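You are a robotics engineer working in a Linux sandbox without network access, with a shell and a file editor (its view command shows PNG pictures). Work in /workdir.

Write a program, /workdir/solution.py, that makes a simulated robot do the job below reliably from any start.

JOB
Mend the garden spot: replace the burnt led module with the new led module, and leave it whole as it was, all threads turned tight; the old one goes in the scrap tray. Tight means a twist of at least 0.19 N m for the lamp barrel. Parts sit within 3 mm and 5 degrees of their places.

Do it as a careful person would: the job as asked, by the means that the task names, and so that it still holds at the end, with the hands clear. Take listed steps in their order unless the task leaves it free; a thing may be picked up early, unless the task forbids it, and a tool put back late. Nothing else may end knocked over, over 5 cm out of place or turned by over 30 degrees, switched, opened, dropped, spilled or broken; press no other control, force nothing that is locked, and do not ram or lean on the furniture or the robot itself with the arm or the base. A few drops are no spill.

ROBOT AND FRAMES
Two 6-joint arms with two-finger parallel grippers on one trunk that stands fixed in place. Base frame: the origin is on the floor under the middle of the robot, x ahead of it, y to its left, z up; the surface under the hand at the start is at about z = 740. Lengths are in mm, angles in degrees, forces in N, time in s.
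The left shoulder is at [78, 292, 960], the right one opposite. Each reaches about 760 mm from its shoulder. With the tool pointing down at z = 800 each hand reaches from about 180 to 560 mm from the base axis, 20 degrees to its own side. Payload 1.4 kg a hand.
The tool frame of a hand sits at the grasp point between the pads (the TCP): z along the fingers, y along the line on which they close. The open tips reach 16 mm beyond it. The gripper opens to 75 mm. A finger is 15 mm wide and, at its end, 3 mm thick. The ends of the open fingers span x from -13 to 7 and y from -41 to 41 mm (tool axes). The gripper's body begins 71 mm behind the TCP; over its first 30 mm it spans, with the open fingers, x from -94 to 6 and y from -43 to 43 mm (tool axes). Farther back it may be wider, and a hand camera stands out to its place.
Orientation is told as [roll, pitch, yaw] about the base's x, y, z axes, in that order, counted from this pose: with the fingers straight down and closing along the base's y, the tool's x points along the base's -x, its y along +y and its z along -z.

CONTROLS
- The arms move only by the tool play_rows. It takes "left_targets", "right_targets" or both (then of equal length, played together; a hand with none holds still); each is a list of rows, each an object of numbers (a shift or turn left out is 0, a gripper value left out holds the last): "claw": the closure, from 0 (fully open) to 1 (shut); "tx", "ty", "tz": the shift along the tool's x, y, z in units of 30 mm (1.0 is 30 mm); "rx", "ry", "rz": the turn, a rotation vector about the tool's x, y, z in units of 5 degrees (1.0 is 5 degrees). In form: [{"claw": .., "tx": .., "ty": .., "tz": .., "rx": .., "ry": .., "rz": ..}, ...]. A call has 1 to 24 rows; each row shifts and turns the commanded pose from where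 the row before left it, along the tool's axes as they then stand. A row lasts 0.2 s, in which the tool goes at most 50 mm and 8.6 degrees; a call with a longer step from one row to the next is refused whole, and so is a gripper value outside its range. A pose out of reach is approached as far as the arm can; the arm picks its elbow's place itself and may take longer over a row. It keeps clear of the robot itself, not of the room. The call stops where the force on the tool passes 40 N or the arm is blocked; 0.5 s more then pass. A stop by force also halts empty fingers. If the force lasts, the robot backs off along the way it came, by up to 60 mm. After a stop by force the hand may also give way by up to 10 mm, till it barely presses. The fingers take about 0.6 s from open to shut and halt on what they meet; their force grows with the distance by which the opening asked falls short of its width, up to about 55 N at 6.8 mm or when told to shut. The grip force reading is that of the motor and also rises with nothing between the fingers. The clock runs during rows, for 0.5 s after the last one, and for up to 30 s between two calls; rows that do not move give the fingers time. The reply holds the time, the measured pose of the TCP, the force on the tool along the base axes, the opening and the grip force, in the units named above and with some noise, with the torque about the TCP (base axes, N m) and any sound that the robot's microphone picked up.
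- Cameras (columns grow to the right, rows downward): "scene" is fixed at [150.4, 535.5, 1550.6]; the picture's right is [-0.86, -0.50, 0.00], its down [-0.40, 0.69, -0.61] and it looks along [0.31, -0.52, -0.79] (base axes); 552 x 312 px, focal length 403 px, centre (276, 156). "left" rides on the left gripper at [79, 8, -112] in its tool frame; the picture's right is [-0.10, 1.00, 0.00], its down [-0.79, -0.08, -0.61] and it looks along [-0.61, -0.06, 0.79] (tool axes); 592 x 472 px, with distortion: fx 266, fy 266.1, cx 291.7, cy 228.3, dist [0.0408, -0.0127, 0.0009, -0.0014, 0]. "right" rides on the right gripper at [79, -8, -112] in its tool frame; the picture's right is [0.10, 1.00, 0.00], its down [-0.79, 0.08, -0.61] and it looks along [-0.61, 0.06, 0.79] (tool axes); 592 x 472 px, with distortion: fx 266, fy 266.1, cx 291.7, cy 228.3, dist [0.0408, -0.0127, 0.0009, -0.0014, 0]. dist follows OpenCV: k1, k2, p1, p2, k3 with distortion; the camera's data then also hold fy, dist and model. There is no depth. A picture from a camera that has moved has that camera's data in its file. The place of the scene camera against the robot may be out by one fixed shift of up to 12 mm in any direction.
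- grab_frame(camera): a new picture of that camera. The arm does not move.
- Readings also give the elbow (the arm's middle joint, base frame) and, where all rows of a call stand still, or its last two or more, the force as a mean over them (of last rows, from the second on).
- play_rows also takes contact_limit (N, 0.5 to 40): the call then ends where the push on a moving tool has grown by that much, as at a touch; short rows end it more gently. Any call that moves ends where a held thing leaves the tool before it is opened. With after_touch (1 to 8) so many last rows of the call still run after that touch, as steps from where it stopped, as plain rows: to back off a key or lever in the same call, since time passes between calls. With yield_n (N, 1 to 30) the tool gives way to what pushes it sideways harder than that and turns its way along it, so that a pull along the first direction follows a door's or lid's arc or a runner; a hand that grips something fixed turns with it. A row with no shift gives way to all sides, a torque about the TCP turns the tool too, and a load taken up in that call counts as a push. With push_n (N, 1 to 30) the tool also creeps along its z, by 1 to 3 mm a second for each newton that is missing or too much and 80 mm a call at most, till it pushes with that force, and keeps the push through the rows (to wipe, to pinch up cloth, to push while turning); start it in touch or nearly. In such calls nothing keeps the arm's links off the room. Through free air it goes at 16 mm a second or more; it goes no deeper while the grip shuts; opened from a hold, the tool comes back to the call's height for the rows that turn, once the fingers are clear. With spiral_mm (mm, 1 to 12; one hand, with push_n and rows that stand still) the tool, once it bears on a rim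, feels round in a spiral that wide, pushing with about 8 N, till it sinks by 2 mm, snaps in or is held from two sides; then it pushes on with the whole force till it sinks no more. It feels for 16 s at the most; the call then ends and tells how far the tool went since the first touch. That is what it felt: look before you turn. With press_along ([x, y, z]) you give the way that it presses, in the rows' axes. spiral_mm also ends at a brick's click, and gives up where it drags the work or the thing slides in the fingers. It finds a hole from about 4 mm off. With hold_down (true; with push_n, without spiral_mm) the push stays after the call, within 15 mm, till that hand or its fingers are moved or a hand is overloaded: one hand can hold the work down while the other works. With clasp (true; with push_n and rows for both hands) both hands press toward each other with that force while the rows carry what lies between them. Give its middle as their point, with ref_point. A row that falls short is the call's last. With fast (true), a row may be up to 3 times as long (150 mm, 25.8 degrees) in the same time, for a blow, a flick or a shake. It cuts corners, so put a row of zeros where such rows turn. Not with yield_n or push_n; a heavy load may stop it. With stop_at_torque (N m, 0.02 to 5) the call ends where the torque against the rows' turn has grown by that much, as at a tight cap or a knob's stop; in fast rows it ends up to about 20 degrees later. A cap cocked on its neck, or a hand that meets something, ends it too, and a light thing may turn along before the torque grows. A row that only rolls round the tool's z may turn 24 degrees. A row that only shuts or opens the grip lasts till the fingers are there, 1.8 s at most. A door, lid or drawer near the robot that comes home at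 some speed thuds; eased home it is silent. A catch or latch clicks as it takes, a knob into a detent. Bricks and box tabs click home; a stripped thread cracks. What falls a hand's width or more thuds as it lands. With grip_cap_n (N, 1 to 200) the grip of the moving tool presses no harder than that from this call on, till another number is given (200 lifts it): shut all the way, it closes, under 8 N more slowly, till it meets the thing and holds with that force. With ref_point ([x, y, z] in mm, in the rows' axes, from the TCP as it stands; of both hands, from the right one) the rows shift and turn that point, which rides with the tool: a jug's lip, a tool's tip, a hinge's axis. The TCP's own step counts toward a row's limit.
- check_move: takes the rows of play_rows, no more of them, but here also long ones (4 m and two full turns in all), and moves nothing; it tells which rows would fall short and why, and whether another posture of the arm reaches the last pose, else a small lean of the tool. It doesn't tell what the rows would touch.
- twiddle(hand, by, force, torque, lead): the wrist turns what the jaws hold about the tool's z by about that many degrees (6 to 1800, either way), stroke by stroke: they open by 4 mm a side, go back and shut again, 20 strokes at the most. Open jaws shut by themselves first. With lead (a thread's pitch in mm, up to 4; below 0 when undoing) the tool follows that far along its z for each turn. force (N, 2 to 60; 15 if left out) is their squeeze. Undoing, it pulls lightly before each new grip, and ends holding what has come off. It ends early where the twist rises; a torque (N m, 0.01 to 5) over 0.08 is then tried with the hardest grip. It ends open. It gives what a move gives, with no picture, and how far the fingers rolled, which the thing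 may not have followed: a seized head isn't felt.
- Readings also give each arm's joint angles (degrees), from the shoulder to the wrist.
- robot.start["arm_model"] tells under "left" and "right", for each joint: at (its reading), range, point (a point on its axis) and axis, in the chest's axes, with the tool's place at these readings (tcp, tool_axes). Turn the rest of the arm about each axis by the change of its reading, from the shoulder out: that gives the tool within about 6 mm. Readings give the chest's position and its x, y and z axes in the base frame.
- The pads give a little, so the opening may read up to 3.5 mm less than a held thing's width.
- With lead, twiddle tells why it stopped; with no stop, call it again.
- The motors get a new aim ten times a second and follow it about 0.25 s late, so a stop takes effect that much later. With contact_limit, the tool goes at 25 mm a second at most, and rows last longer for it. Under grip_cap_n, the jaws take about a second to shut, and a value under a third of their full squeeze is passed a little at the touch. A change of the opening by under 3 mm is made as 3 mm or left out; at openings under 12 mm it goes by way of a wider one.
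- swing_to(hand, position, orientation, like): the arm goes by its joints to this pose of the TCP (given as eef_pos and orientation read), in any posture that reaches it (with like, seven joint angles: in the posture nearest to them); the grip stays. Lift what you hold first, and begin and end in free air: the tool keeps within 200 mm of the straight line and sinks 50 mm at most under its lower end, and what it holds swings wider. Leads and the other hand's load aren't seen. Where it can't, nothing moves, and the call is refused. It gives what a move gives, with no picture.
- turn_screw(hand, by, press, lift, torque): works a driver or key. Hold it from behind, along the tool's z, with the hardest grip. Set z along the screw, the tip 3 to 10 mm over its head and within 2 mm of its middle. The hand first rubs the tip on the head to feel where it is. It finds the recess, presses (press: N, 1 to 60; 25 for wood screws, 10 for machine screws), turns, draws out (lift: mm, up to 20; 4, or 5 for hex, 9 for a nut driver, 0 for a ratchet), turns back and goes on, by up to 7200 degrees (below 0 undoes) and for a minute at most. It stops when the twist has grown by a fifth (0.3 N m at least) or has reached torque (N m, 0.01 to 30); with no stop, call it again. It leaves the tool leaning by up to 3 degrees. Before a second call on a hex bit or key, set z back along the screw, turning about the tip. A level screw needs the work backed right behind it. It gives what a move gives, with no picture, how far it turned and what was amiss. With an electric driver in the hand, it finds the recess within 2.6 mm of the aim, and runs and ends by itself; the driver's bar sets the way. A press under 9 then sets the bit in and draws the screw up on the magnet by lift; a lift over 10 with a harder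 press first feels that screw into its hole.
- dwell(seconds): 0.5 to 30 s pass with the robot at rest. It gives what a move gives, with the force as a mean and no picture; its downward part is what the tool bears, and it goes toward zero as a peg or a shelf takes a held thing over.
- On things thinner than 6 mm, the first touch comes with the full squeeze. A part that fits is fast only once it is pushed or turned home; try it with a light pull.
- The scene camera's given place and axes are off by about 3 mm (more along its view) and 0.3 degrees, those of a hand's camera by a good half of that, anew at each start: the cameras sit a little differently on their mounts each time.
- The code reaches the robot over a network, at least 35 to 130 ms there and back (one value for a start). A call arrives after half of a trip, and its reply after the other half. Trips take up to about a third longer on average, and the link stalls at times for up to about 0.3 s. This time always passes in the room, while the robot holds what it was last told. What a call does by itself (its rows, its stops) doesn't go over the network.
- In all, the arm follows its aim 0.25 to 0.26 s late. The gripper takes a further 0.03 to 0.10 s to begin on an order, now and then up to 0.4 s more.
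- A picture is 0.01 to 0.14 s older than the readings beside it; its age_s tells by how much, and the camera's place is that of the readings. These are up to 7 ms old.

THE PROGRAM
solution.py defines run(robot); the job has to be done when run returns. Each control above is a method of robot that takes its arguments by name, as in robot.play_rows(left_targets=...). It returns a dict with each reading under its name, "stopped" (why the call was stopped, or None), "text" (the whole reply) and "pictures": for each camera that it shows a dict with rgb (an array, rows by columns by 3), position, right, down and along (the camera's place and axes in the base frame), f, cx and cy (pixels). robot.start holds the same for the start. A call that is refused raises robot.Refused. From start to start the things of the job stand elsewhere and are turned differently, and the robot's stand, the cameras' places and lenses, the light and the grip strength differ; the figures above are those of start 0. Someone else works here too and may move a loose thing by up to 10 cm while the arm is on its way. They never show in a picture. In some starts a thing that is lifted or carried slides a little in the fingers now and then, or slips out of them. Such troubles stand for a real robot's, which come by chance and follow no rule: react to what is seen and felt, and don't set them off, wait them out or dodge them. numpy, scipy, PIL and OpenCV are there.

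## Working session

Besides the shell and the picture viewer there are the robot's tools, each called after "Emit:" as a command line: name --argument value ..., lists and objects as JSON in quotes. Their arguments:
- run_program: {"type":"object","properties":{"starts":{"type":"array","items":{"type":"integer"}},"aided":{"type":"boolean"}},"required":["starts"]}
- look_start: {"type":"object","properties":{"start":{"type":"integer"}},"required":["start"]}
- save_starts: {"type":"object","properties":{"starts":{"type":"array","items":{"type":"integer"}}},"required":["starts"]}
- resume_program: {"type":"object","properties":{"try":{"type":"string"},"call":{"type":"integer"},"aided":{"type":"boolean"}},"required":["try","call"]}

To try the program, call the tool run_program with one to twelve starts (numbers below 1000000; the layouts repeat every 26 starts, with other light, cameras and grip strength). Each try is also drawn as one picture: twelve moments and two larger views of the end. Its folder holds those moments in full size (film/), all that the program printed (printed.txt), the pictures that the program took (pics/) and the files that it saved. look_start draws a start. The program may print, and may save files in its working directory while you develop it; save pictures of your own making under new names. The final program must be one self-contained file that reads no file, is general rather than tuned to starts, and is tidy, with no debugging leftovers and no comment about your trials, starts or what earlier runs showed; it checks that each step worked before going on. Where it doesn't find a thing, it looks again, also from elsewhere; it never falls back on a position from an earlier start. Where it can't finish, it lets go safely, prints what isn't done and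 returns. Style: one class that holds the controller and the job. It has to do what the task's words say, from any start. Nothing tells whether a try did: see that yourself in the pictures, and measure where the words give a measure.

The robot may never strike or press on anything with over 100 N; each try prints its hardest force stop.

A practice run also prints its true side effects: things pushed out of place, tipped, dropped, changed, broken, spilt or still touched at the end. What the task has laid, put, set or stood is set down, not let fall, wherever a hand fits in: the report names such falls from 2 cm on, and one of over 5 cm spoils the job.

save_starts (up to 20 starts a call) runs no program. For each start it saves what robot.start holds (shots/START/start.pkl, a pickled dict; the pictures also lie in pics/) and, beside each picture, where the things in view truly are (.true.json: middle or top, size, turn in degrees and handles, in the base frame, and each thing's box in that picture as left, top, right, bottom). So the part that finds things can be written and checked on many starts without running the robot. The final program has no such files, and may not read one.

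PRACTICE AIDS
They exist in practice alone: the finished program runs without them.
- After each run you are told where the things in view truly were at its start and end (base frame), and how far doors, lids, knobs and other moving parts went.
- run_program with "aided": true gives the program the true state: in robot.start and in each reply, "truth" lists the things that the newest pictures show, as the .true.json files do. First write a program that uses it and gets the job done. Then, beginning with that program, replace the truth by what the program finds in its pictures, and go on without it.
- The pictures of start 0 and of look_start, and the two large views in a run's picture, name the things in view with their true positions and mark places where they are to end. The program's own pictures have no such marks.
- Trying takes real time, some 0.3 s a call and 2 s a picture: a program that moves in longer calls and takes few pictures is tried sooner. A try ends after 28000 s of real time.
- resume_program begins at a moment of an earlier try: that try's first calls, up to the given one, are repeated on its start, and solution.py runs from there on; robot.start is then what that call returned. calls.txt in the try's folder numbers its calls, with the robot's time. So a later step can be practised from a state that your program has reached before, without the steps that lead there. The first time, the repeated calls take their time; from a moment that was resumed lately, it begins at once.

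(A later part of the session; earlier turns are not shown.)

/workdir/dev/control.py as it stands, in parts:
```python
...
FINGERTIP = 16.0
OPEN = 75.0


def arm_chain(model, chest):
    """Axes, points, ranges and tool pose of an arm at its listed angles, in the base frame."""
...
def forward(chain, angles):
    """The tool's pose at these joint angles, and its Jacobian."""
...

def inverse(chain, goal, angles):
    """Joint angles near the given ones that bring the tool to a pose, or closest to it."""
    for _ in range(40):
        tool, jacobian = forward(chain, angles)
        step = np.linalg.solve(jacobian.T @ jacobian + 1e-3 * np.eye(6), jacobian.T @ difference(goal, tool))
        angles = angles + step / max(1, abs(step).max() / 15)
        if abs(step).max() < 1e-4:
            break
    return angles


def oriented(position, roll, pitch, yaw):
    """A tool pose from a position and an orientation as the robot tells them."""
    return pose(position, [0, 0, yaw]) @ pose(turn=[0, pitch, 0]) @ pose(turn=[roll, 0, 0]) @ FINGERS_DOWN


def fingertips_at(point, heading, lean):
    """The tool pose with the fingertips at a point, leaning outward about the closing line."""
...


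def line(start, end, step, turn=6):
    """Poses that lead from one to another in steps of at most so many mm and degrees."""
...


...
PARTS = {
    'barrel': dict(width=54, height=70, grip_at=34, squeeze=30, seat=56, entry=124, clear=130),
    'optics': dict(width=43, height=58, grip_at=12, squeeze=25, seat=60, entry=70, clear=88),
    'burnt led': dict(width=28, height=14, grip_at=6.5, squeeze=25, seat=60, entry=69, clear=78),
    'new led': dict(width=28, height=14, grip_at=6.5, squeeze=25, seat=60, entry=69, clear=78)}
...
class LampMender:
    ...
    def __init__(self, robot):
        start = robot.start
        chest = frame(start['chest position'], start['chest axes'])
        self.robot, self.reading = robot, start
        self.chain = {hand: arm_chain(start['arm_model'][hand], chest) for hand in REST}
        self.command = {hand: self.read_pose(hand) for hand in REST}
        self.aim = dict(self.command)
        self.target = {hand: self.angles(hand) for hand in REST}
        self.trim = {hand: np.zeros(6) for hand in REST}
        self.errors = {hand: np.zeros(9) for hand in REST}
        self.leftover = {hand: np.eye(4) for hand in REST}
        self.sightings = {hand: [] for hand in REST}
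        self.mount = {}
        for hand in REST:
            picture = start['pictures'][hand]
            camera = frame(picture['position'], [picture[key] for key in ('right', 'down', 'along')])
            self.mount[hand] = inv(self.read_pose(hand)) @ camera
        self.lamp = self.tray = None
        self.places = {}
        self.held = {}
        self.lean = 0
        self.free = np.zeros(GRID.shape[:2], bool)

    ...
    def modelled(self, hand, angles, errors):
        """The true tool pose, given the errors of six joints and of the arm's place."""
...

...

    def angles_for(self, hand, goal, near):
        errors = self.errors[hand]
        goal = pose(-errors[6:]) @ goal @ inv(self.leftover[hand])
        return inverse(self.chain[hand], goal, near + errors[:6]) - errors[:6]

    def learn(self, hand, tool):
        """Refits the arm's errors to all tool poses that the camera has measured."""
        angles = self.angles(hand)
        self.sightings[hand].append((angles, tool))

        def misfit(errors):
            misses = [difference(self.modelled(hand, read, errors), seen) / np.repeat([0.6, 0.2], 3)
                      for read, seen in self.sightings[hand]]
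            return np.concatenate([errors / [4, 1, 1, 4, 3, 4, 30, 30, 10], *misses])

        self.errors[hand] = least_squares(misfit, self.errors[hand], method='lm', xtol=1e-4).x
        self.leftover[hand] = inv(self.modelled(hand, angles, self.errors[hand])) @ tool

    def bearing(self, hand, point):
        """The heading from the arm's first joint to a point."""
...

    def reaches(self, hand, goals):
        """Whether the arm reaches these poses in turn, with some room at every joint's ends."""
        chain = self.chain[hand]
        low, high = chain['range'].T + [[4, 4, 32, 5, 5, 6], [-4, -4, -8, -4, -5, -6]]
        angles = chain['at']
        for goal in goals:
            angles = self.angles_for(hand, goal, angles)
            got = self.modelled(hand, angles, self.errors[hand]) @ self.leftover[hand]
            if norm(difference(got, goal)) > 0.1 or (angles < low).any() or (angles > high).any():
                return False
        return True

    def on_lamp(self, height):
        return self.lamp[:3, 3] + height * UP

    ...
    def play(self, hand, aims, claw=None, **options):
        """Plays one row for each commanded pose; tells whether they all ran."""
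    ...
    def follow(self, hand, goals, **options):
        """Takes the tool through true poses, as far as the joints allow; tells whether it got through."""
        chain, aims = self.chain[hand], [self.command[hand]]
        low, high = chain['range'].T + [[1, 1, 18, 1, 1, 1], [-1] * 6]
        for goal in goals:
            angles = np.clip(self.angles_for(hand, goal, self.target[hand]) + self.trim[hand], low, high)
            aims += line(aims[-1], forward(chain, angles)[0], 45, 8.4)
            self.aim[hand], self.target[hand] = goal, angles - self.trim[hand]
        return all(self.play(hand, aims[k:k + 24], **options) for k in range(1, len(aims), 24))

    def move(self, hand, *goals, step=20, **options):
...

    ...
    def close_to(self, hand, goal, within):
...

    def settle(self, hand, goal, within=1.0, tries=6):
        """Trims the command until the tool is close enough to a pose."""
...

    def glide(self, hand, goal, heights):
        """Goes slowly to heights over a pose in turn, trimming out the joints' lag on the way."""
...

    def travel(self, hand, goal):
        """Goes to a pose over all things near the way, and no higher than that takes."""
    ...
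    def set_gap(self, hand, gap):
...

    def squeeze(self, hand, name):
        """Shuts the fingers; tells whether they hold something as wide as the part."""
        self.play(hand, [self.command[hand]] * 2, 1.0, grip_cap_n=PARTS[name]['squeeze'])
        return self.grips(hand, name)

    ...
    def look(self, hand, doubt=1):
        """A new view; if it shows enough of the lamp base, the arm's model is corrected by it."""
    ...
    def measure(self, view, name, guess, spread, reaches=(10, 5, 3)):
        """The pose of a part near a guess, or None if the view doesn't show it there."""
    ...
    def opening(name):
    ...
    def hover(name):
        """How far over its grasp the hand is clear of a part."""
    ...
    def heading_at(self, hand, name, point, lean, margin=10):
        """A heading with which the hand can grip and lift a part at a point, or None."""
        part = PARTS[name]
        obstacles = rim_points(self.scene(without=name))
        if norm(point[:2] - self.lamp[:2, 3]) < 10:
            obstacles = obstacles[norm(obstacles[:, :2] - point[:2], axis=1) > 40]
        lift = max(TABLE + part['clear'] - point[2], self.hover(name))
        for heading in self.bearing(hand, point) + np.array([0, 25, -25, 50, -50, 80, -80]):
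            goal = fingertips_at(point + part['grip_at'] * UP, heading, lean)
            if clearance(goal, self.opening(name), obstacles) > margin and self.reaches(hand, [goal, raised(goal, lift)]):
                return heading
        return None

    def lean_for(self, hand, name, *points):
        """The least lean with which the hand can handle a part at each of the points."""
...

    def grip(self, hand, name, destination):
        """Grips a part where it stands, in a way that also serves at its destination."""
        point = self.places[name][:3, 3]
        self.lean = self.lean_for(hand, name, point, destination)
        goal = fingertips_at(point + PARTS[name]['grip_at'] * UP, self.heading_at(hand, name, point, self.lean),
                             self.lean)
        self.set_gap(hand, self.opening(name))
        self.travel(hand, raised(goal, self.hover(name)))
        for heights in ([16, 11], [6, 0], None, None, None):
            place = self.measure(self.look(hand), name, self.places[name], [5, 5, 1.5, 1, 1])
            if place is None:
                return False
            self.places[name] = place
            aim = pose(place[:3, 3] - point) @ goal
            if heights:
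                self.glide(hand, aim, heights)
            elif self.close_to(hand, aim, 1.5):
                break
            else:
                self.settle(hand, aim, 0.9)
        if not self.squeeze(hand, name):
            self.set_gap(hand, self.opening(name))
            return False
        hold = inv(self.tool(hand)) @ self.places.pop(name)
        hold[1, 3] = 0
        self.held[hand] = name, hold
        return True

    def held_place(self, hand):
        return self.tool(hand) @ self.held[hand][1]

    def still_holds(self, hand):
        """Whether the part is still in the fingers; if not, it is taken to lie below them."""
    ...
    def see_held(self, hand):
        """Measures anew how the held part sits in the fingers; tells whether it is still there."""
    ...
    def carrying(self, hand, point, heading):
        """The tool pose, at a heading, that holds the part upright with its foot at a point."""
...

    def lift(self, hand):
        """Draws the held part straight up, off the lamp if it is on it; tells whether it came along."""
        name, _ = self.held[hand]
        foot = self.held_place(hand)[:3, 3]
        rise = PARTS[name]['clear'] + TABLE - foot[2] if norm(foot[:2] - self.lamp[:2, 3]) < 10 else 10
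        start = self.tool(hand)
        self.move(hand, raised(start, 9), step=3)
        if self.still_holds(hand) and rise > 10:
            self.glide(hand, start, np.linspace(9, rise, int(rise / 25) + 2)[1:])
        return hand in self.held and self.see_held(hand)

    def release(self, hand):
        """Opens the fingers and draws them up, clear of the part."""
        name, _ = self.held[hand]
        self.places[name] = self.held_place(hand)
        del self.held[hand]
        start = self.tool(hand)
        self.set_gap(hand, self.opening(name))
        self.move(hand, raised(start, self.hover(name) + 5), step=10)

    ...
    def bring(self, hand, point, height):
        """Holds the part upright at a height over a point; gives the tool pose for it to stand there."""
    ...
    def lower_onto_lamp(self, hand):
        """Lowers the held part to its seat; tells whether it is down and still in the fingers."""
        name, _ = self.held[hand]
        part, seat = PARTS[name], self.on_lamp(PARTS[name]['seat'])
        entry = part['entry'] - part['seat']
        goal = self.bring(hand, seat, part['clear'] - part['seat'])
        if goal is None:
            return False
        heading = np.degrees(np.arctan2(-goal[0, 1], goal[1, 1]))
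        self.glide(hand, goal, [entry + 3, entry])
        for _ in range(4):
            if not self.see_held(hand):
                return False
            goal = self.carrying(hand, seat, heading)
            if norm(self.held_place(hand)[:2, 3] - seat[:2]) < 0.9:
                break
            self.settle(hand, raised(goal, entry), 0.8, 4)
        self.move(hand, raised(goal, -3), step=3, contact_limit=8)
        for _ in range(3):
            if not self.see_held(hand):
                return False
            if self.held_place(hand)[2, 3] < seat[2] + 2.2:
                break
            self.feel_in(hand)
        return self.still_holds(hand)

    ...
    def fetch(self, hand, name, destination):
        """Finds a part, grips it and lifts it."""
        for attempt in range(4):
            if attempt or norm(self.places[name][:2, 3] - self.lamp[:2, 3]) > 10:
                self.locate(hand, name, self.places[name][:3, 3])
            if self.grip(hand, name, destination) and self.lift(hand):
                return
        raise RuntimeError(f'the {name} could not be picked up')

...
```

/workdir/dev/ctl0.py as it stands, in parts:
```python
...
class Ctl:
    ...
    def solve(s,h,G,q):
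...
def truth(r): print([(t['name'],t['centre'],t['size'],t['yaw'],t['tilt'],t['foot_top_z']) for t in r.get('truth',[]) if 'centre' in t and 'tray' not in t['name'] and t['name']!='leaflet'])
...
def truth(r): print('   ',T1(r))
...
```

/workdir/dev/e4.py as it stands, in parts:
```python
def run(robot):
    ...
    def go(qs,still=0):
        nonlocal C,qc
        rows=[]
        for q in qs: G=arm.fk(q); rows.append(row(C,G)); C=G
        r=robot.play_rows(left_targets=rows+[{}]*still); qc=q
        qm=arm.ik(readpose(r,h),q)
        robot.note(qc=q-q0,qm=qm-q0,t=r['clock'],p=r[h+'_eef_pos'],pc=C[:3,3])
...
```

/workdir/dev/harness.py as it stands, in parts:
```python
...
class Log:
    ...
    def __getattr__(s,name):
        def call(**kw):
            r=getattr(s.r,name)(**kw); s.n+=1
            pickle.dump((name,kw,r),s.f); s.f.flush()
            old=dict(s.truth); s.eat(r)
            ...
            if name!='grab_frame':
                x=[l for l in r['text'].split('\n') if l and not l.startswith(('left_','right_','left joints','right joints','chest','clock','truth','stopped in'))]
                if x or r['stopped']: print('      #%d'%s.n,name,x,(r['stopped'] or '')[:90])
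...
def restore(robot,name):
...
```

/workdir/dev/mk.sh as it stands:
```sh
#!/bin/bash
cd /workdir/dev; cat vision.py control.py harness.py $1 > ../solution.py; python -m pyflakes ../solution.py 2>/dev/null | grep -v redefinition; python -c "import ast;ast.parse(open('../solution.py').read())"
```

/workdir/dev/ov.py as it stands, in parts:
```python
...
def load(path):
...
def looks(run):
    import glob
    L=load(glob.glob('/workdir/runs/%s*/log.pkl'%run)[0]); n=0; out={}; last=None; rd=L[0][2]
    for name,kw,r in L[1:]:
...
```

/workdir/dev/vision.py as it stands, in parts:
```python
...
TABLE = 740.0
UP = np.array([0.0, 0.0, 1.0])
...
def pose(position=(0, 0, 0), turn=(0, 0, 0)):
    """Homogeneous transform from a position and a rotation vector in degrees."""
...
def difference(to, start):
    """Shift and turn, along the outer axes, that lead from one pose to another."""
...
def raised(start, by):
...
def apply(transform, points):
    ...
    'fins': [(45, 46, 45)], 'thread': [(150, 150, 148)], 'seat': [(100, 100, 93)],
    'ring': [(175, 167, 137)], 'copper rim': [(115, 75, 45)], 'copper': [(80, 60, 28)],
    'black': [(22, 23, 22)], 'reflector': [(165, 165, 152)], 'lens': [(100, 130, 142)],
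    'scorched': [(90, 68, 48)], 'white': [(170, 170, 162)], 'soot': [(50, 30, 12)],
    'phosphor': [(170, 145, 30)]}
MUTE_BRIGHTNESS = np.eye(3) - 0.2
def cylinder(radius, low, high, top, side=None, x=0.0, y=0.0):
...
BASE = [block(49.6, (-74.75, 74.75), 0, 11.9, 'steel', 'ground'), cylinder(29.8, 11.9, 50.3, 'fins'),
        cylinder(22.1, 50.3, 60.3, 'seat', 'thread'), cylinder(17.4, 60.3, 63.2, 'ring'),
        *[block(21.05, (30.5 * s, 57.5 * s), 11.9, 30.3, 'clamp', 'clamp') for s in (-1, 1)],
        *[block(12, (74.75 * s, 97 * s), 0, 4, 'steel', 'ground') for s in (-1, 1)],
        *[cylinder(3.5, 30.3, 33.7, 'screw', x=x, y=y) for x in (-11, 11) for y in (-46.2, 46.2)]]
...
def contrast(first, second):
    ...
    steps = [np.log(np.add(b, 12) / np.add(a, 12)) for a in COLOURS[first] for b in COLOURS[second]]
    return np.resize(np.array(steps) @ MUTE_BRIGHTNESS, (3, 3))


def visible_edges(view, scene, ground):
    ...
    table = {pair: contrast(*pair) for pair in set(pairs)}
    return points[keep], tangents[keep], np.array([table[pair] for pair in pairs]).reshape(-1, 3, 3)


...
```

View /workdir/pics/z.png

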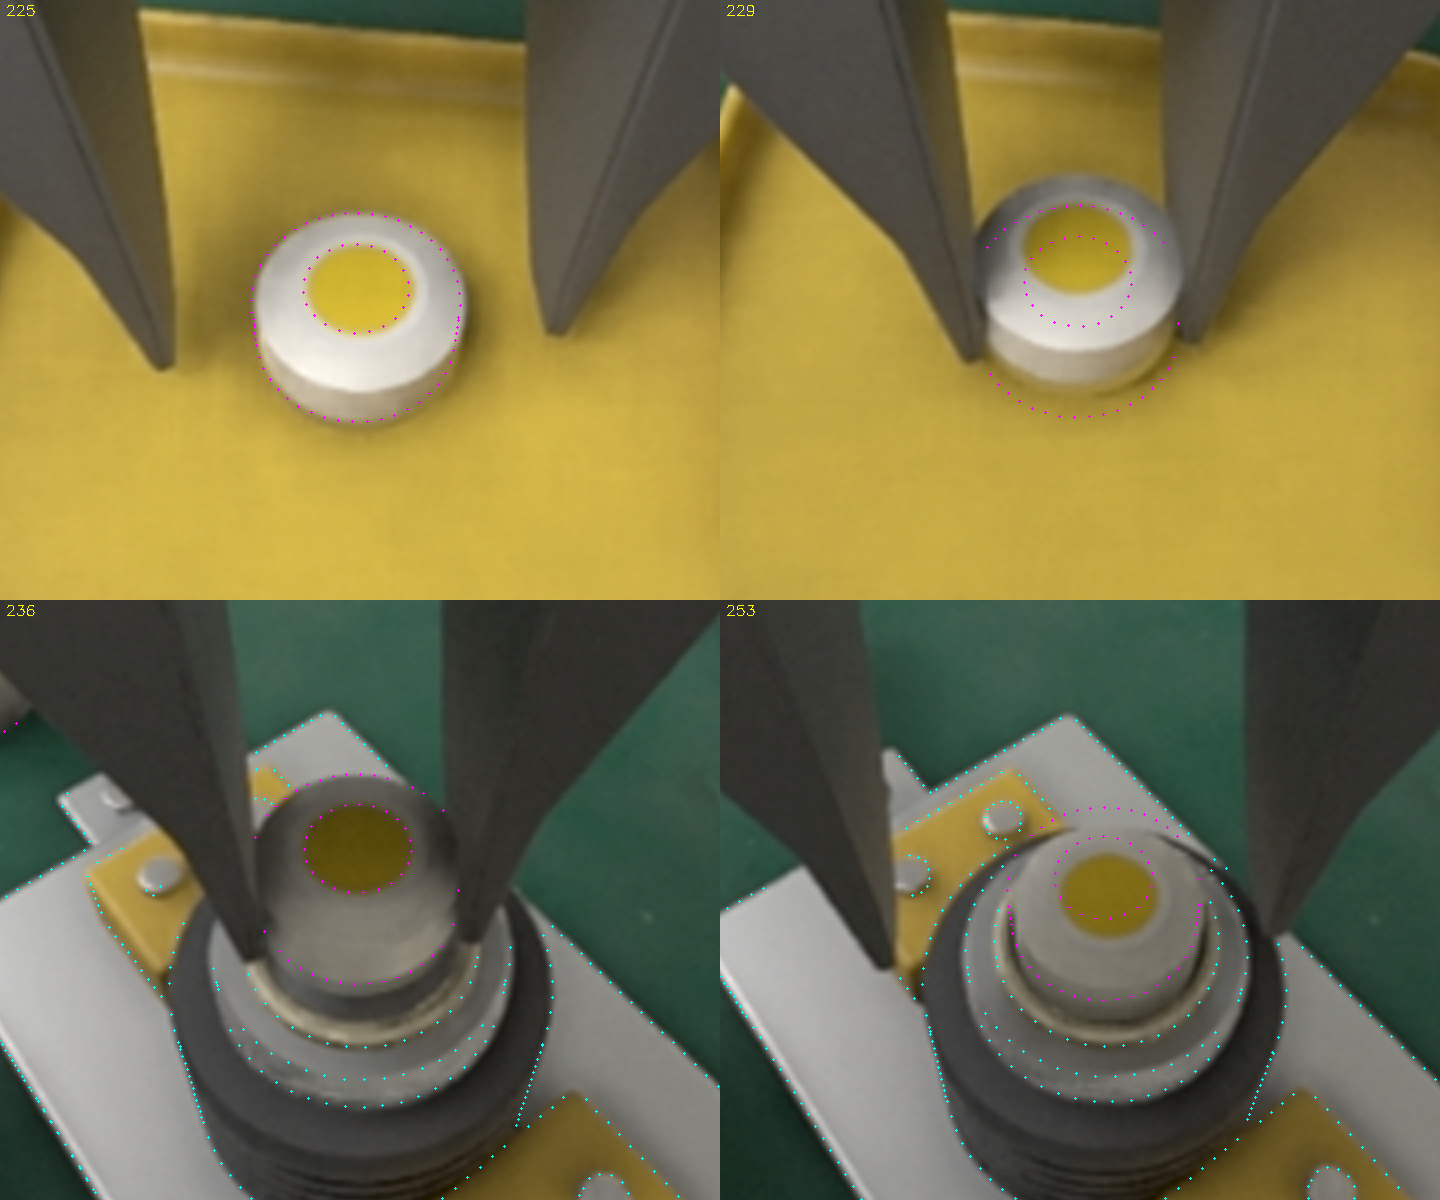

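```bash
cd /workdir; sed -n '22,30p' runs/022_start0/printed.txt | cut -c1-400; cd dev; python f2.py 022_start0 left 37-46 | cut -c1-230;  cat ../runs/016_start17/printed.txt ../runs/017_start17/printed.txt | cut -c1-150 | tail -42; python - <<'E'
exec(open('/workdir/dev/ov.py').read().split("if __name__")[0])
L=[x for x in load('/workdir/runs/022_start0/log.pkl') if x[0]!='note']
print(L[41][2]['text'][:600])
E
```

```text
SAVED c39.pkl at 39
> unscrew (left,1140) t=58 #39
   stroke_range (left) -> ([508.1  83.8 842. ]/5.0,80)
      #41 play_rows ['stops so far: 1, the hardest at 40 N'] stopped in row 18 (left hand): the force on the tool passed its limit at 40 N (the reading
      #42 dwell ['stops so far: 1, the hardest at 40 N'] 
   look #43 left 273 0.97  at [ -0.3  10.4 142.1]/6.1 surprise [ 1.   0.8 -0.9  0.2 -0.9 -0. ] F [0.0, 0.2, -0.7] gap 74.9
      #44 play_rows ['stops so far: 1, the hardest at 40 N'] 
      #45 play_rows ['stops so far: 1, the hardest at 40 N'] 
   glide [15  0] [ 0.7 -0.5 -1.8 -0.2 -0.1  0.6]
37 play_rows 18 [127.1 186.5   5.7  -6.1  19.3 -25.7] {} -> 57.0 [385.4, 302.1, 867.9] [0.5, -2.5, 6.1] F [-1.2, 0.6, 0.6] 74.9
38 dwell 0  {'seconds': 0.6} -> 58.2 [385.7, 302.1, 867.7] [0.5, -2.5, 6.1] F [0.4, -0.4, 1.2] 74.9
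40 play_rows 1 [0 0 0 0 0 0] {} -> 59.5 [385.6, 302.1, 867.7] [0.5, -2.5, 6.1] F [-0.4, -0.6, -0.3] 74.9
41 play_rows 19 [-138.3 -195.2  -16.2    1.8   -6.    25.9] {} -> 63.5 [509.1, 98.9, 883.0] [-0.1, -7.9, -18.4] F [0.4, -1.0, -0.2] 74.9
42 dwell 0  {'seconds': 0.6} -> 64.6 [512.0, 97.8, 883.8] [-0.2, -8.7, -18.3] F [0.0, 0.2, -0.7] 74.9
44 play_rows 7 [-1.5 -9.6 25.3 -0.2  0.8  1.8] {} -> 66.9 [515.2, 85.7, 862.0] [-0.2, -8.5, -19.5] F [0.9, -0.3, 0.5] 74.9
45 play_rows 5 [ 4.6  0.3 16.6 -0.2  0.5  0.4] {} -> 68.4 [512.7, 87.1, 841.7] [0.1, -7.8, -19.6] F [2.4, -1.2, 0.1] 74.9
46 dwell 0  {'seconds': 0.6} -> 69.6 [512.9, 87.0, 841.7] [0.1, -7.9, -19.6] F [3.0, -1.6, -0.2] 74.9
238.3 309 0.92 [30.08 68.09 18.91 80.17 90.34 -2.93] [ 3.98 -1.9   0.3   0.22  0.2   0.06] [-0.    0.15 -0.   -0.07  0.11  0.03] 0.046 [0.4, -0.2, -1.
239.9 310 0.93 [30.08 69.14 16.74 81.39 90.34 -2.94] [ 4.01 -2.06  0.17  0.19  0.13  0.07] [ 0.01 -1.68  3.75 -2.11  0.11  0.05] 0.044 [0.1, 0.2, 0.0]
241.4 66 0.24 [29.96 46.43 60.68 52.25 90.34 -2.83] [-12.6   16.98  -3.13  -2.3   -4.23  -2.9 ] [ -1.22 -10.04  18.88 -13.58  -1.69  -3.76] 0.032 [2.9
243.0 271 0.94 [29.93 45.95 61.81 49.6  90.33 -2.83] [-1.96  0.3  -0.68  0.14  0.18 -0.23] [ 0.08 -0.26  0.57 -0.07 -0.03 -0.15] 0.034 [-1.5, 0.8, -0.
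move 221.6 [-8.35  4.28 -0.14] q-cmd [-0.03  0.28 -1.01  3.24 -0.25 -0.09]
 dwell 222.7 [-3.7   1.61 -0.68] q-cmd [-0.02  0.04 -0.15  1.12 -0.22 -0.05]
 dwell 223.7 [-3.6   1.61 -0.47] q-cmd [-0.03 -0.05 -0.01  0.97 -0.23 -0.05]
 dwell 224.8 [-3.5   1.51 -0.37] q-cmd [-0.02 -0.02 -0.1   1.02 -0.23 -0.05]
trim 225.6 [-2.22  1.14  1.06] q-cmd [-0.05 -0.04 -0.4   1.58 -0.29 -0.08]
 dwell 226.7 [-1.93  1.04  1.26] q-cmd [-0.05  0.05 -0.59  1.69 -0.29 -0.09]
trim 227.5 [-0.13 -0.44  1.61] q-cmd [-0.04  0.16 -1.    1.85 -0.39 -0.08]
 dwell 228.6 [ 0.49 -0.84  1.34] q-cmd [-0.04  0.02 -0.62  1.32 -0.41 -0.07]
trim 229.4 [ 0.5  -1.05  0.64] q-cmd [-0.02  0.06 -0.68  1.22 -0.5  -0.05]
 dwell 230.5 [ 0.61 -1.05  0.65] q-cmd [-0.03 -0.04 -0.5   1.03 -0.51 -0.06]
trim 231.4 [ 1.38 -1.74  1.35] q-cmd [ 0.06  0.09 -0.89  1.02 -0.43 -0.07]
 dwell 232.5 [ 1.58 -1.73  1.46] q-cmd [ 0.05  0.13 -1.    1.08 -0.43 -0.08]
trim 233.3 [ 0.9  -0.95  0.64] q-cmd [ 0.06  0.07 -0.86  0.86 -0.44 -0.12]
 dwell 234.4 [ 0.9  -0.95  0.54] q-cmd [ 0.06  0.07 -0.84  0.84 -0.44 -0.12]
trim 235.3 [-0.26  0.63 -1.4 ] q-cmd [-0.02  0.06 -0.51  0.74 -0.48 -0.08]
 dwell 236.3 [-0.26  0.63 -1.4 ] q-cmd [-0.02  0.06 -0.51  0.74 -0.48 -0.08]
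trim 237.2 [ 0.13  0.63 -1.09] q-cmd [-0.08  0.03 -0.33  0.55 -0.53 -0.08]
 dwell 238.2 [ 0.23  0.64 -0.99] q-cmd [-0.09  0.05 -0.39  0.59 -0.53 -0.09]
trim 239.1 [ 0.51 -0.25 -0.17] q-cmd [-0.08  0.11 -0.51  0.56 -0.58 -0.12]
 dwell 240.2 [ 0.62 -0.25  0.04] q-cmd [-0.08  0.01 -0.37  0.41 -0.59 -0.12]
tiny 241.0 [ 0.61 -0.35  0.04] q-cmd [-0.07  0.02 -0.39  0.42 -0.59 -0.12]
tiny 242.0 [ 0.71 -0.35  0.14] q-cmd [-0.08  0.05 -0.46  0.46 -0.59 -0.12]
tiny 242.8 [ 0.71 -0.35  0.24] q-cmd [-0.08  0.04 -0.48  0.48 -0.59 -0.12]
zero 243.6 [ 0.81 -0.34  0.34] q-cmd [-0.09  0.07 -0.54  0.52 -0.59 -0.13]
zero 244.4 [ 0.81 -0.45  0.34] q-cmd [-0.08  0.08 -0.56  0.53 -0.59 -0.12]
zero 245.2 [ 0.8  -0.54  0.54] q-cmd [-0.06  0.09 -0.62  0.58 -0.58 -0.11]
down9 247.6 [-1.34  1.04 -8.22] q-cmd [-0.09 -0.21 -0.25  0.91 -0.54 -0.05]
up 249.5 [ 1.62 -0.85  0.26] q-cmd [-0.05 -0.01 -0.3   0.06 -0.49 -0.09]
down9 251.8 [-0.78  0.57 -5.81] q-cmd [-0.08 -0.18 -0.82  1.36 -0.54 -0.03]
up 253.7 [ 1.43 -0.15 -0.55] q-cmd [-0.11 -0.03 -0.12 -0.01 -0.47 -0.05]
down9 256.1 [-1.43  2.14 -8.43] q-cmd [-0.19 -0.27 -0.12  0.94 -0.53 -0.05]
up 258.0 [ 1.05  0.44 -1.36] q-cmd [-0.17 -0.07  0.11 -0.09 -0.59 -0.11]
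down9c 260.5 [ 0.4   1.   -4.99] q-cmd [-0.18 -0.08 -1.16  1.49 -0.54 -0.04]
up 262.6 [2.91 0.49 1.17] q-cmd [-0.25 -0.01 -0.49  0.15 -0.5  -0.09]
down9c 264.9 [-0.57  1.88 -6.52] q-cmd [-0.21 -0.18 -0.69  1.32 -0.54 -0.07]
up 267.0 [ 0.83  0.85 -0.27] q-cmd [-0.2  -0.09 -0.13  0.27 -0.56 -0.04]
down9c 269.3 [-0.88  1.47 -5.92] q-cmd [-0.15 -0.22 -0.76  1.43 -0.52 -0.01]
up 271.2 [ 2.3  -0.02  1.06] q-cmd [-0.17  0.03 -0.56  0.28 -0.5  -0.1 ]
clock: 63.5
left_eef_pos: [509.1, 98.9, 883.0]
left_orientation: [-0.1, -7.9, -18.4]
left_contact_force: [0.4, -1.0, -0.2]
left_torque: [0.0, 0.04, -0.02]
left_finger_gap: 74.9
left_grasp_force: 0.2
left_joint angles: [23.8, 62.5, 0.0, 30.9, 78.7, 90.6, 5.4]
left_elbow: [292.0, 196.9, 1082.0]
right_eef_pos: [290.8, -326.6, 997.2]
right_orientation: [2.5, -14.7, -0.5]
right_contact_force: [0.0, 0.3, 0.2]
right_torque: [-0.02, 0.0, 0.01]
right_finger_gap: 74.9
right_grasp_force: 0.1
right_joint angles: [-8.4, -12.2, 0.0, 110.8, 67.2, 85.5, -7.7]
right_elbow: [25.0, -295.2, 1218.0]
left joints al
```

```bash
cd /workdir/dev; python - <<'E'
exec(open('/workdir/dev/ov.py').read().split("if __name__")[0])
L=[x for x in load('/workdir/runs/022_start0/log.pkl') if x[0]!='note']
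print(L[41][2]['stopped']); print(L[41][2]['text'][600:1200]); 
for r in L[41][1]['left_targets']: print(np.array([r[k] for k in('tx','ty','tz','rx','ry','rz')])*np.repeat([30,5],3))
print(L[0][2]['arm_model']['left']['range'])
print(L[151][2]['stopped'])
E
ls /workdir/runs/022_start0/film; cat /workdir/runs/022_start0/calls.txt | sed -n '38,44p'
```

```text
stopped in row 18 (left hand): the force on the tool passed its limit at 40 N (the readings are from after the stop); the commanded pose is now the measured one
low a turn about the tool's z of: [120.0, -110.0]
chest position: [0.2, -0.1, 960.0]
chest axes: [[1.0, 0.0, 0.0], [0.0, 1.0, 0.0], [0.0, 0.0, 1.0]]
stops so far: 1, the hardest at 40 N
stopped in row 18 (left hand): the force on the tool passed its limit at 40 N (the readings are from after the stop); the commanded pose is now the measured one
[  2.02  -0.05 -10.38  -0.32  -0.1   -0.01]
[ -1.91   0.09 -11.92   0.28   0.06  -0.36]
[-0. -0. -0.  0.  0.  0.]
[ -7.84 -17.36  -0.13   0.18  -0.42   2.02]
[ -8.43 -17.06  -0.02   0.17  -0.41   2.02]
[ -9.01 -16.73   0.08   0.17  -0.41   2.02]
[ -9.58 -16.39   0.19   0.16  -0.41   2.02]
[-10.14 -16.03   0.31   0.16  -0.41   2.02]
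[-10.69 -15.64   0.42   0.15  -0.41   2.02]
[-11.22 -15.24   0.53   0.15  -0.41   2.02]
[-11.75 -14.83   0.65   0.14  -0.41   2.02]
[-12.26 -14.39   0.77   0.14  -0.41   2.02]
[-12.76 -13.94   0.88   0.13  -0.4    2.02]
[-13.26 -13.47   1.     0.13  -0.4    2.02]
[-13.76 -12.99   1.11   0.12  -0.4    2.02]
[  7.28 -10.91  35.    -0.47   5.43   2.19]
[-15.03  -0.3  -34.7    0.54  -6.44  -0.18]
[-0. -0. -0.  0.  0.  0.]
[0. 0. 0. 0. 0. 0.]
[[-148.0, 173.0], [-88.0, 118.0], [0.0, 0.0], [2.0, 175.0], [-88.0, 88.0], [2.0, 178.0], [-118.0, 118.0]]
stopped in row 5 (left hand): the force on the tool changed by as much as was asked; the commanded pose now lies on the row's line, as far along as the tool got
00_0s.png
01_30s.png
02_57s.png
03_75s.png
04_104s.png
05_132s.png
06_174s.png
07_220s.png
08_275s.png
09_324s.png
10_404s.png
11_482s.png
38 58.2 s dwell
39 58.2 s grab_frame
40 59.5 s play_rows
41 63.5 s play_rows
42 64.6 s dwell
43 64.7 s grab_frame
44 66.9 s play_rows
```

```bash
cd /workdir/dev; cat > f3.py <<'E'
exec(open('/workdir/dev/ov.py').read().split("if __name__")[0])
import glob
for run in sys.argv[1:]:
  L=[x for x in load(glob.glob('/workdir/runs/%s*/log.pkl'%run)[0]) if x[0]!='note']; prev=L[0][2]; T={}
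  for n,(name,kw,r) in enumerate(L):
    T0=dict(T)
    for t in r.get('truth') or []:
        if 'centre' in t: T[t['name']]=np.array(t['centre'])
    if name=='grab_frame': continue
    if 'grip_cap_n' in kw:
        h='left' if 'left_targets' in kw else 'right'
        if r[h+'_finger_gap']<50:
            print(run,n,h,'gap',r[h+'_finger_gap'],'pitch',r[h+'_orientation'][1],'hand',np.subtract(r[h+'_eef_pos'],prev[h+'_eef_pos']).round(1),np.subtract(r[h+'_orientation'],prev[h+'_orientation']).round(1),'F',prev[h+'_contact_force'],r[h+'_contact_force'],{k:(T[k]-T0[k]).tolist() for k in T0 if (T[k]!=T0[k]).any()}, 'dt %.1f'%(r['clock']-prev['clock']))
    prev=r
E
python f3.py 022_start0 022_start6 018_start17 018_start6 019_start17 | cut -c1-260;  grep -v "stops so far\|measure new led None" ../runs/022_start6/printed.txt | cut -c1-170 | sed -n '/scrap_burnt/,/sits_on/p'
```

```text
022_start0 141 left gap 42.5 pitch -1.1 hand [-0.1 -0.2 -0.1] [ 0.   0.  -0.1] F [3.6, -1.5, -0.8] [-1.3, 0.7, -0.1] {'honeycomb louvre': [0.0, 0.0, 1.0]} dt 2.6
022_start0 189 right gap 26.6 pitch -33.1 hand [-2.3 -1.1 -2.9] [0.2 0.4 0.2] F [-3.5, -2.0, 0.5] [-1.8, -0.6, 0.8] {} dt 2.1
022_start0 226 left gap 27.0 pitch -2.1 hand [ 0.3  0.9 -2.6] [ 0.  -0.3 -0.1] F [-0.4, -0.8, 0.0] [-0.3, 0.5, -0.9] {'led module': [3.0, 1.0, 2.0]} dt 2.2
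022_start6 143 left gap 41.4 pitch 2.1 hand [-1.1  0.9 -3.8] [0. 0. 0.] F [-1.2, 0.8, 0.1] [0.8, -0.4, 0.3] {'honeycomb louvre': [0.0, 0.0, 1.0]} dt 2.5
022_start6 182 right gap 26.6 pitch 0.8 hand [-0.8  0.  -0.5] [0.  0.1 0.1] F [1.6, 1.7, 0.5] [1.0, -0.4, 0.8] {} dt 2.7
022_start6 222 left gap 26.6 pitch 1.9 hand [-0.5 -0.2  0. ] [ 0.  -0.2  0.2] F [-0.3, 1.0, -0.6] [1.2, -0.6, 0.0] {'led module': [-1.0, -1.0, 0.0]} dt 2.5
018_start17 175 left gap 42.6 pitch -18.1 hand [0.5 0.5 0. ] [0. 0. 0.] F [2.0, -0.7, 0.0] [0.3, 0.1, -0.3] {'honeycomb louvre': [0.0, 0.0, 1.0]} dt 2.2
018_start17 216 right gap 26.6 pitch -24.6 hand [ 0.  -0.7 -0.5] [ 0.   0.1 -0.1] F [-3.1, -2.3, -0.1] [0.0, 1.1, 1.7] {} dt 2.2
018_start17 241 left gap 26.7 pitch -13.6 hand [ 2.  -0.2 -0.8] [ 0.  -0.4  0. ] F [-0.2, -0.5, 0.8] [1.4, -0.6, 3.5] {'led module': [0.0, 1.0, 0.0]} dt 2.3
018_start6 108 left gap 41.4 pitch 2.0 hand [ 0.3 -0.8 -0.7] [-0.1 -0.1  0. ] F [-0.1, 0.5, 1.1] [2.3, -3.6, 5.2] {'daylight lens': [0.0, 1.0, 0.0], 'honeycomb louvre': [0.0, 1.0, 1.0], 'beam reflector': [0.0, 1.0, 0.0]} dt 2.6
019_start17 36 left gap 42.4 pitch -18.6 hand [ 0.3 -0.7  0.1] [0.  0.  0.1] F [1.2, -0.4, 0.2] [-0.1, 1.3, 1.4] {'honeycomb louvre': [0.0, 0.0, 1.0]} dt 2.7
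> scrap_burnt_led () t=270 #155
> find_tray (right,[ 316.92 -339.51  744.  ]) t=274 #156
   look #159 right 60 0.54 NOT LOCATED at [ -62.2 -323.6  167.7]/0.1 surprise [ 0.1 -0.  -0.   0.   0.   0. ] F [-1.5, -1.1, -0.2] gap 75.1
   spot_tray ({}) -> [ 310.19 -332.14  744.  ]
> fetch (right,burnt led,[ 310.19 -332.14  744.  ]) t=277 #159
> grip (right,burnt led,[ 310.19 -332.14  744.  ]) t=277 #159
   lean_for (right,burnt led,[363.44 -11.44 800.  ],[ 310.19 -332.14  744.  ]) -> 0
   look #163 right 471 0.93  at [  1.8   4.6 105.8]/0.6 surprise [-0.1  2.6  0.9 -0.2 -0.1 -0.2] F [-2.2, -1.9, -0.8] gap 50.0
   measure burnt led [-0.7 -0.6 61.6]/0.4 64 0.74 [-0.7 -0.6  1.6 -0.2  0.4 -0. ]
   glide [16 11] [ 0.  -0.4  0.9 -0.3 -0.1 -0.2]
   look #167 right 463 0.93  at [-1.3 -0.7 95.4]/0.3 surprise [-0.6  0.3 -0.6 -0.   0.1  0.2] F [1.1, 0.8, 0.8] gap 50.0
   measure burnt led [-1.6 -1.4 63.1]/1.0 67 0.78 [-0.8 -0.8  1.4 -0.1  0.5 -0. ]
   glide [6 0] [ 0.5 -1.1  0.3  0.1 -0.2  0. ]
   look #171 right 461 0.93  at [-0.3 -3.  86.2]/0.2 surprise [ 0.9 -0.5  0.3 -0.1 -0.  -0. ] F [0.3, 0.1, 0.2] gap 50.0
   measure burnt led [-1.9 -2.1 64. ]/1.3 74 0.79 [-0.3 -0.7  1.  -0.2  0.3  0. ]
   settle 3 [ 0.2 -0.6 -0.5 -0.1 -0.1  0.1]
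   look #176 right 459 0.94  at [-1.1 -3.8 85.5]/0.1 surprise [ 0.6 -1.1 -0.5  0.1 -0.  -0.1] F [1.5, 1.5, -0.1] gap 50.0
   measure burnt led [-2.2 -2.5 64.5]/1.6 73 0.78 [-0.3 -0.3  0.5 -0.1  0.2  0. ]
   settle 3 [ 0.2 -0.5 -0.1 -0.   0.2  0.1]
   look #181 right 462 0.94  at [-1.2 -3.  86.7]/0.1 surprise [ 0.8 -0.  -0.2 -0.  -0.1 -0.1] F [1.6, 1.7, 0.5] gap 50.0
   measure burnt led [-2.4 -2.6 64.8]/2.0 75 0.81 [-0.2 -0.1  0.4 -0.3  0.3  0. ]
   grip (right,burnt led,[ 310.19 -332.14  744.  ]) -> True
> lift (right) t=303 #182
      truth burnt[360, -8, 811] t0 y-90|
      truth burnt[360, -7, 819] t0 y-90|
   glide [13.] [ 0.3  0.1 -1.2  0.   0.   0. ]
   look #186 right 435 0.94  at [-2.5 -2.7 97.7]/0.2 surprise [-0.8  0.1 -0.4 -0.  -0.1 -0. ] F [0.3, -0.8, -0.7] gap 26.6
   measure burnt led [-1.2 -1.4 74.4]/1.3 74 0.91 [ 1.3  1.3 -2.   0.4 -0.5 -0. ]
   lift (right) -> True
> set_down (right,[ 310.19 -332.14  744.  ]) t=306 #186
      truth burnt[334, -327, 771] t2 y-141|
   look #189 right 0 0.0 NOT LOCATED at [ -55.2 -320.3   46.4]/1.1 surprise [ 0.5 -0.1 -0.1 -0.  -0.1 -0. ] F [-1.2, 0.4, 0.2] gap 26.6
   measure burnt led [ -52.9 -320.6   23. ]/0.2 72 0.88 [ 0.   0.1 -0.1  0.2 -0.3  0. ]
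      truth burnt[333, -327, 764] t2 y-141|
   glide [10] [-0.3  0.9  1.7 -0.  -0.  -0.2]
      truth burnt[333, -327, 751] t1 y-141|
      #191 play_rows [] stopped in row 5 (right hand): the force on the tool changed by as much as was asked; the 
> release (right) t=316 #191
      truth burnt[333, -327, 751] t0 y-141|
   set_down (right,[ 310.19 -332.14  744.  ]) -> True
> find_tray (right,[ 310.19 -332.14  744.  ]) t=319 #193
   look #196 right 117 0.95 NOT LOCATED at [ -67.3 -318.1  163.7]/0.4 surprise [ 0.1 -0.   0.1  0.   0.   0. ] F [0.3, 0.5, -0.8] gap 49.6
   spot_tray ({}) -> [ 312. -332.  744.]
> locate (right,burnt led,[ 309.27 -330.88  743.98]) t=322 #196
   look #199 right 39 0.55 NOT LOCATED at [ -69.4 -316.9  126.4]/0.4 surprise [0. 0. 0. 0. 0. 0.] F [-0.6, 0.1, 1.5] gap 49.6
   measure burnt led [ -52.5 -321.1    3.7]/0.1 45 0.9 [ 1.7 -1.6 -0.3 -0.   0.1  0. ]
SAVED c200.pkl at 200
> put_on (new led) t=327 #200
> fetch (left,new led,[363.44 -11.44 800.  ]) t=327 #200
> locate (left,new led,[347.53 170.69 740.73]) t=327 #200
   look #203 left 162 0.94  at [-25.  187.6 124.7]/0.8 surprise [ 2.6 -3.  -0.8 -0.9 -0.5  0.3] F [-1.5, 1.2, -0.2] gap 65.5
   measure new led [ -8.  175.7   0.2]/0.0 43 0.96 [ 7.9 -6.4 -0.6 -0.  -0.   0. ]
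> grip (left,new led,[363.44 -11.44 800.  ]) t=332 #203
   lean_for (left,new led,[355.41 164.24 740.16],[363.44 -11.44 800.  ]) -> 0
   look #207 left 174 0.88  at [ -6.4 176.4  48.9]/0.7 surprise [-0.3 -0.7  3.2  0.4  0.2  0.2] F [-1.8, 1.0, 0.9] gap 50.3
   measure new led [ -8.1 175.9   0.9]/0.2 63 0.97 [-0.1  0.2  0.7 -0.1 -0.2 -0. ]
   glide [16 11] [ 1.4  0.7 -0.1  0.3 -0.4  0.2]
   look #211 left 150 0.85  at [ -6.3 176.6  34.8]/0.6 surprise [0.5 0.  0.5 0.2 0.  0.1] F [-0.4, 0.7, 0.6] gap 50.3
   measure new led [ -8.4 175.7   1.6]/0.4 69 0.96 [-0.3 -0.3  0.7 -0.1 -0.2 -0. ]
   glide [6 0] [ 0.2  1.3 -0.4  0.2  0.1 -0.1]
   look #215 left 130 0.83  at [ -8.2 176.4  23.3]/0.3 surprise [ 0.  -0.6 -0.4  0.1  0.1 -0.2] F [-0.3, 0.9, 0.8] gap 50.3
   measure new led [ -8.6 175.3   2. ]/0.6 74 0.96 [-0.1 -0.3  0.3 -0.1 -0.2  0. ]
   settle 4 [-0.4 -0.4 -0.4 -0.1  0.2 -0.2]
   look #221 left 139 0.86  at [ -8.9 175.1  23.7]/0.3 surprise [ 0.   0.2 -0.3 -0.1  0.   0. ] F [-0.3, 1.0, -0.6] gap 50.3
   measure new led [ -8.5 175.4   2.2]/0.7 73 0.96 [ 0.   0.1  0.2 -0.1 -0.1 -0. ]
      truth module[339, 170, 751] t0 y-54|
   grip (left,new led,[363.44 -11.44 800.  ]) -> True
> lift (left) t=353 #222
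      truth module[341, 168, 758] t1 y-54|
   look #225 left 172 0.86  at [ -7.8 174.3  31.6]/0.8 surprise [-0.1  0.7  0.6  0.1  0.   0. ] F [0.3, 0.7, -1.4] gap 26.6
   measure new led [ -7.4 173.9  10.1]/1.5 53 0.98 [-0.3  0.1  0.1 -0.1 -0.1 -0. ]
   lift (left) -> True
> lower_onto_lamp (left) t=355 #225
      truth module[362, -7, 824] t0 y-75|
   look #228 left 452 0.94  at [ 2.5  0.1 98.6]/0.2 surprise [-0.2  1.6 -1.6  0.2  0.   0. ] F [-0.5, -0.2, 0.0] gap 26.6
      truth module[360, -5, 821] t1 y-75|
      truth module[361, -5, 818] t1 y-75|
   glide [12  9] [ 0.5  0.8  1.5 -0.  -0.   0.1]
      truth module[361, -5, 817] t1 y-75|
   look #232 left 453 0.95  at [ 1.3  1.9 91.6]/0.8 surprise [ 0.8  1.  -0.3  0.1  0.   0. ] F [-0.2, 0.3, 0.3] gap 26.6
      truth module[360, -6, 816] t1 y-75|
   settle 3 [-0.2  0.1 -0.3  0.2  0.  -0.2]
   look #237 left 405 0.95  at [-0.   0.4 89.7]/0.7 surprise [ 0.1  0.2 -0.5 -0.1 -0.2 -0. ] F [-0.5, 1.1, -0.6] gap 26.6
      truth module[360, -7, 807] t1 y-76|
   look #240 left 415 0.95  at [ 0.2 -0.1 81.5]/0.7 surprise [ 0.3  0.   0.4 -0.1 -0.  -0. ] F [1.4, -0.6, 6.0] gap 26.6
   lower_onto_lamp (left) -> True
> release (left) t=372 #240
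      truth module[360, -7, 807] t0 y-76|
   look #244 left 482 0.94  at [  0.8  -2.2 102.9]/1.4 surprise [-0.8  0.5 -0.8  0.6  0.5  0. ] F [0.7, -0.2, -1.6] gap 50.3
   sits_on_lamp (left,new led,60) -> False
```

```bash
cd /workdir/dev; python - <<'E'
s=open('control.py').read()
def rep(a,b,cnt=1):
    global s
    assert s.count(a)>=1,a
    s=s.replace(a,b)
def between(a,b,new):
    global s
    i=s.index(a); j=s.index(b,i); s=s[:i]+new+s[j:]
between("def inverse(","def oriented(",'''def inverse(chain, goal, angles, low=-360, high=360):
    """Joint angles within limits, near the given ones, that bring the tool closest to a pose."""
    angles = np.clip(angles, low, high)
    for _ in range(40):
        tool, jacobian = forward(chain, angles)
        for _ in range(3):
            step = np.linalg.solve(jacobian.T @ jacobian + 1e-3 * np.eye(6), jacobian.T @ difference(goal, tool))
            blocked = ((angles <= low) & (step < 0)) | ((angles >= high) & (step > 0))
            jacobian[:, blocked] = 0
            if not blocked.any():
                break
        angles = np.clip(angles + step / max(1, abs(step).max() / 15), low, high)
        if abs(step).max() < 1e-3:
            break
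    return angles


''')
between("    def angles_for(","    def learn(",'''    def angles_for(self, hand, goal, near, room):
        """The joint readings for a true pose, kept so far off the low and the high ends of their ranges."""
        errors = self.errors[hand]
        low, high = self.chain[hand]['range'].T + room + errors[:6]
        goal = pose(-errors[6:]) @ goal @ inv(self.leftover[hand])
        return inverse(self.chain[hand], goal, near + errors[:6], low, high) - errors[:6]

''')
between("    def reaches(","    def on_lamp(",'''    def reaches(self, hand, goals):
        """Whether the arm reaches these poses in turn, with some room at every joint's ends."""
        angles = self.chain[hand]['at']
        for goal in goals:
            angles = self.angles_for(hand, goal, angles, ROOM_TO_PLAN)
            if norm(difference(self.modelled(hand, angles, self.errors[hand]) @ self.leftover[hand], goal)) > 0.1:
                return False
        return True

''')
between("        chain, aims = self.chain[hand], [self.command[hand]]","        return all(self.play(",'''        chain, aims = self.chain[hand], [self.command[hand]]
        for goal in goals:
            self.aim[hand], self.target[hand] = goal, self.angles_for(hand, goal, self.target[hand], ROOM_TO_MOVE)
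            angles = np.clip(self.target[hand] + self.trim[hand], *(chain['range'].T + [[0.5], [-0.5]]))
            aims += line(aims[-1], forward(chain, angles)[0], 45, 8.4)
''')
rep("OPEN = 75.0\n","OPEN = 75.0\nROOM_TO_PLAN = np.array([[4, 4, 34, 5, 5, 6], [-4, -4, -8, -5, -5, -6]])\nROOM_TO_MOVE = np.array([[2, 2, 26, 2, 2, 2], [-2, -2, -2, -2, -2, -2]])\n")
between("    def grip(self","    def held_place(",'''    def over_lamp(self, point):
        return norm(point[:2] - self.lamp[:2, 3]) < 4

    def grip(self, hand, name, destination):
        """Grips a part where it stands, in a way that also serves at its destination."""
        part = PARTS[name]
        mounted = self.over_lamp(self.places[name][:3, 3])
        if mounted:
            self.places[name] = raised(self.lamp, part['seat'])
        point = self.places[name][:3, 3]
        self.lean = self.lean_for(hand, name, point, destination)
        goal = fingertips_at(point + part['grip_at'] * UP, self.heading_at(hand, name, point, self.lean), self.lean)
        self.set_gap(hand, self.opening(name))
        self.travel(hand, raised(goal, self.hover(name)))
        for heights in ([16, 11], [6, 0], None, None, None):
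            view = self.look(hand)
            place = self.places[name] if mounted else self.measure(view, name, self.places[name], [5, 5, 1.5, 1, 1])
            if place is None:
                return False
            self.places[name] = place
            aim = pose(place[:3, 3] - point) @ goal
            if heights:
                self.glide(hand, aim, heights)
            elif self.close_to(hand, aim, part['within']):
                break
            else:
                self.settle(hand, aim, 0.7 * part['within'])
        if not self.squeeze(hand, name):
            self.set_gap(hand, self.opening(name))
            return False
        hold = inv(self.tool(hand)) @ self.places.pop(name)
        hold[1, 3] = 0
        self.held[hand] = name, hold
        return True

''')
rep("entry=124, clear=130)","entry=124, clear=130, within=2.5)")
rep("entry=70, clear=88)","entry=70, clear=88, within=2.5)")
rep("entry=69, clear=78)","entry=69, clear=78, within=1.6)")
rep("if norm(point[:2] - self.lamp[:2, 3]) < 10:","if norm(point[:2] - self.lamp[:2, 3]) < 30:")
between("    def lift(self","    def release(",'''    def lift(self, hand):
        """Draws the held part straight up, off the lamp if it is on it; tells whether it came along."""
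        name, _ = self.held[hand]
        foot = self.held_place(hand)[:3, 3]
        rise = TABLE + PARTS[name]['clear'] - foot[2] if self.over_lamp(foot) else 22
        start = self.tool(hand)
        self.move(hand, raised(start, 10), step=3)
        if not self.still_holds(hand):
            return False
        self.glide(hand, start, np.linspace(10, rise, int(rise / 25) + 2)[1:])
        return self.see_held(hand)

''')
rep("if attempt or norm(self.places[name][:2, 3] - self.lamp[:2, 3]) > 10:","if not self.over_lamp(self.places[name][:3, 3]):")
rep("for attempt in range(4):\n            if not self.over","for _ in range(4):\n            if not self.over")
open('control.py','w').write(s)

s=open('vision.py').read()
rep("""cylinder(22.1, 50.3, 60.3, 'seat', 'thread'), cylinder(17.4, 60.3, 63.2, 'ring'),
""","""cylinder(22.1, 50.3, 60.3, 'seat', 'thread'), cylinder(17.4, 60.3, 63.2, 'ring'),
        cylinder(15.2, 63.1, 63.25, 'socket'),
""")
rep("'ring': [(175, 167, 137)],","'ring': [(175, 167, 137)], 'socket': [(70, 70, 66)],")
rep("'white': [(170, 170, 162)]","'white': [(170, 170, 162), (95, 95, 90)]")
rep("'phosphor': [(170, 145, 30)]","'phosphor': [(170, 145, 30), (95, 80, 12)]")
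rep("np.resize(np.array(steps) @ MUTE_BRIGHTNESS, (3, 3))","np.resize(np.array(steps) @ MUTE_BRIGHTNESS, (6, 3))")
rep(".reshape(-1, 3, 3)",".reshape(-1, 6, 3)")
open('vision.py','w').write(s)
h=open('harness.py').read()
h=h.replace("'clock','truth','stopped in'","'clock','truth','stopped in','stops so far'")
open('harness.py','w').write(h)
E
cat > x6.py <<'E'
def run(robot):
    robot=Log(robot); m=restore(robot,'/workdir/runs/022_start6/c200.pkl'); h='left'; name='new led'; seat=m.on_lamp(60)
    m.fetch(h,name,seat)
    for off in [(0,0),(1.5,0),(0,2),(-2,0),(0,-3),(3,0)]:
        print('=========== offset',off)
        P=seat+[*off,0]; goal=m.bring(h,P,18); hd=np.degrees(np.arctan2(-goal[0,1],goal[1,1])); m.glide(h,goal,[12,9])
        for _ in range(3):
            m.see_held(h); goal=m.carrying(h,P,hd)
            if norm(m.held_place(h)[:2,3]-P[:2])<.6: break
            m.settle(h,raised(goal,9),.6,4)
        m.move(h,raised(goal,-3),step=3,contact_limit=8); m.see_held(h); print('HELD AT',m.held_place(h)[:3,3]-m.lamp[:3,3])
        m.release(h); m.places[name]=raised(m.lamp,60); m.measure(m.look(h),name,m.places[name],[3,3,3,4,4])
        b=m.bearing(h,seat)
        for sw in (0,50,-50):
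            back=-apply(pose(turn=[0,0,b+sw]),np.array([1.,0,0]))
            m.move(h,fingertips_at(seat+25*back+[0,0,30],b+sw,25)); m.measure(m.look(h),name,m.places[name],[3,3,3,4,4])
        print('TRUTH',robot.truth['led module'])
        m.fetch(h,name,seat)
E
./mk.sh x6.py
```

```text
(no output)
```

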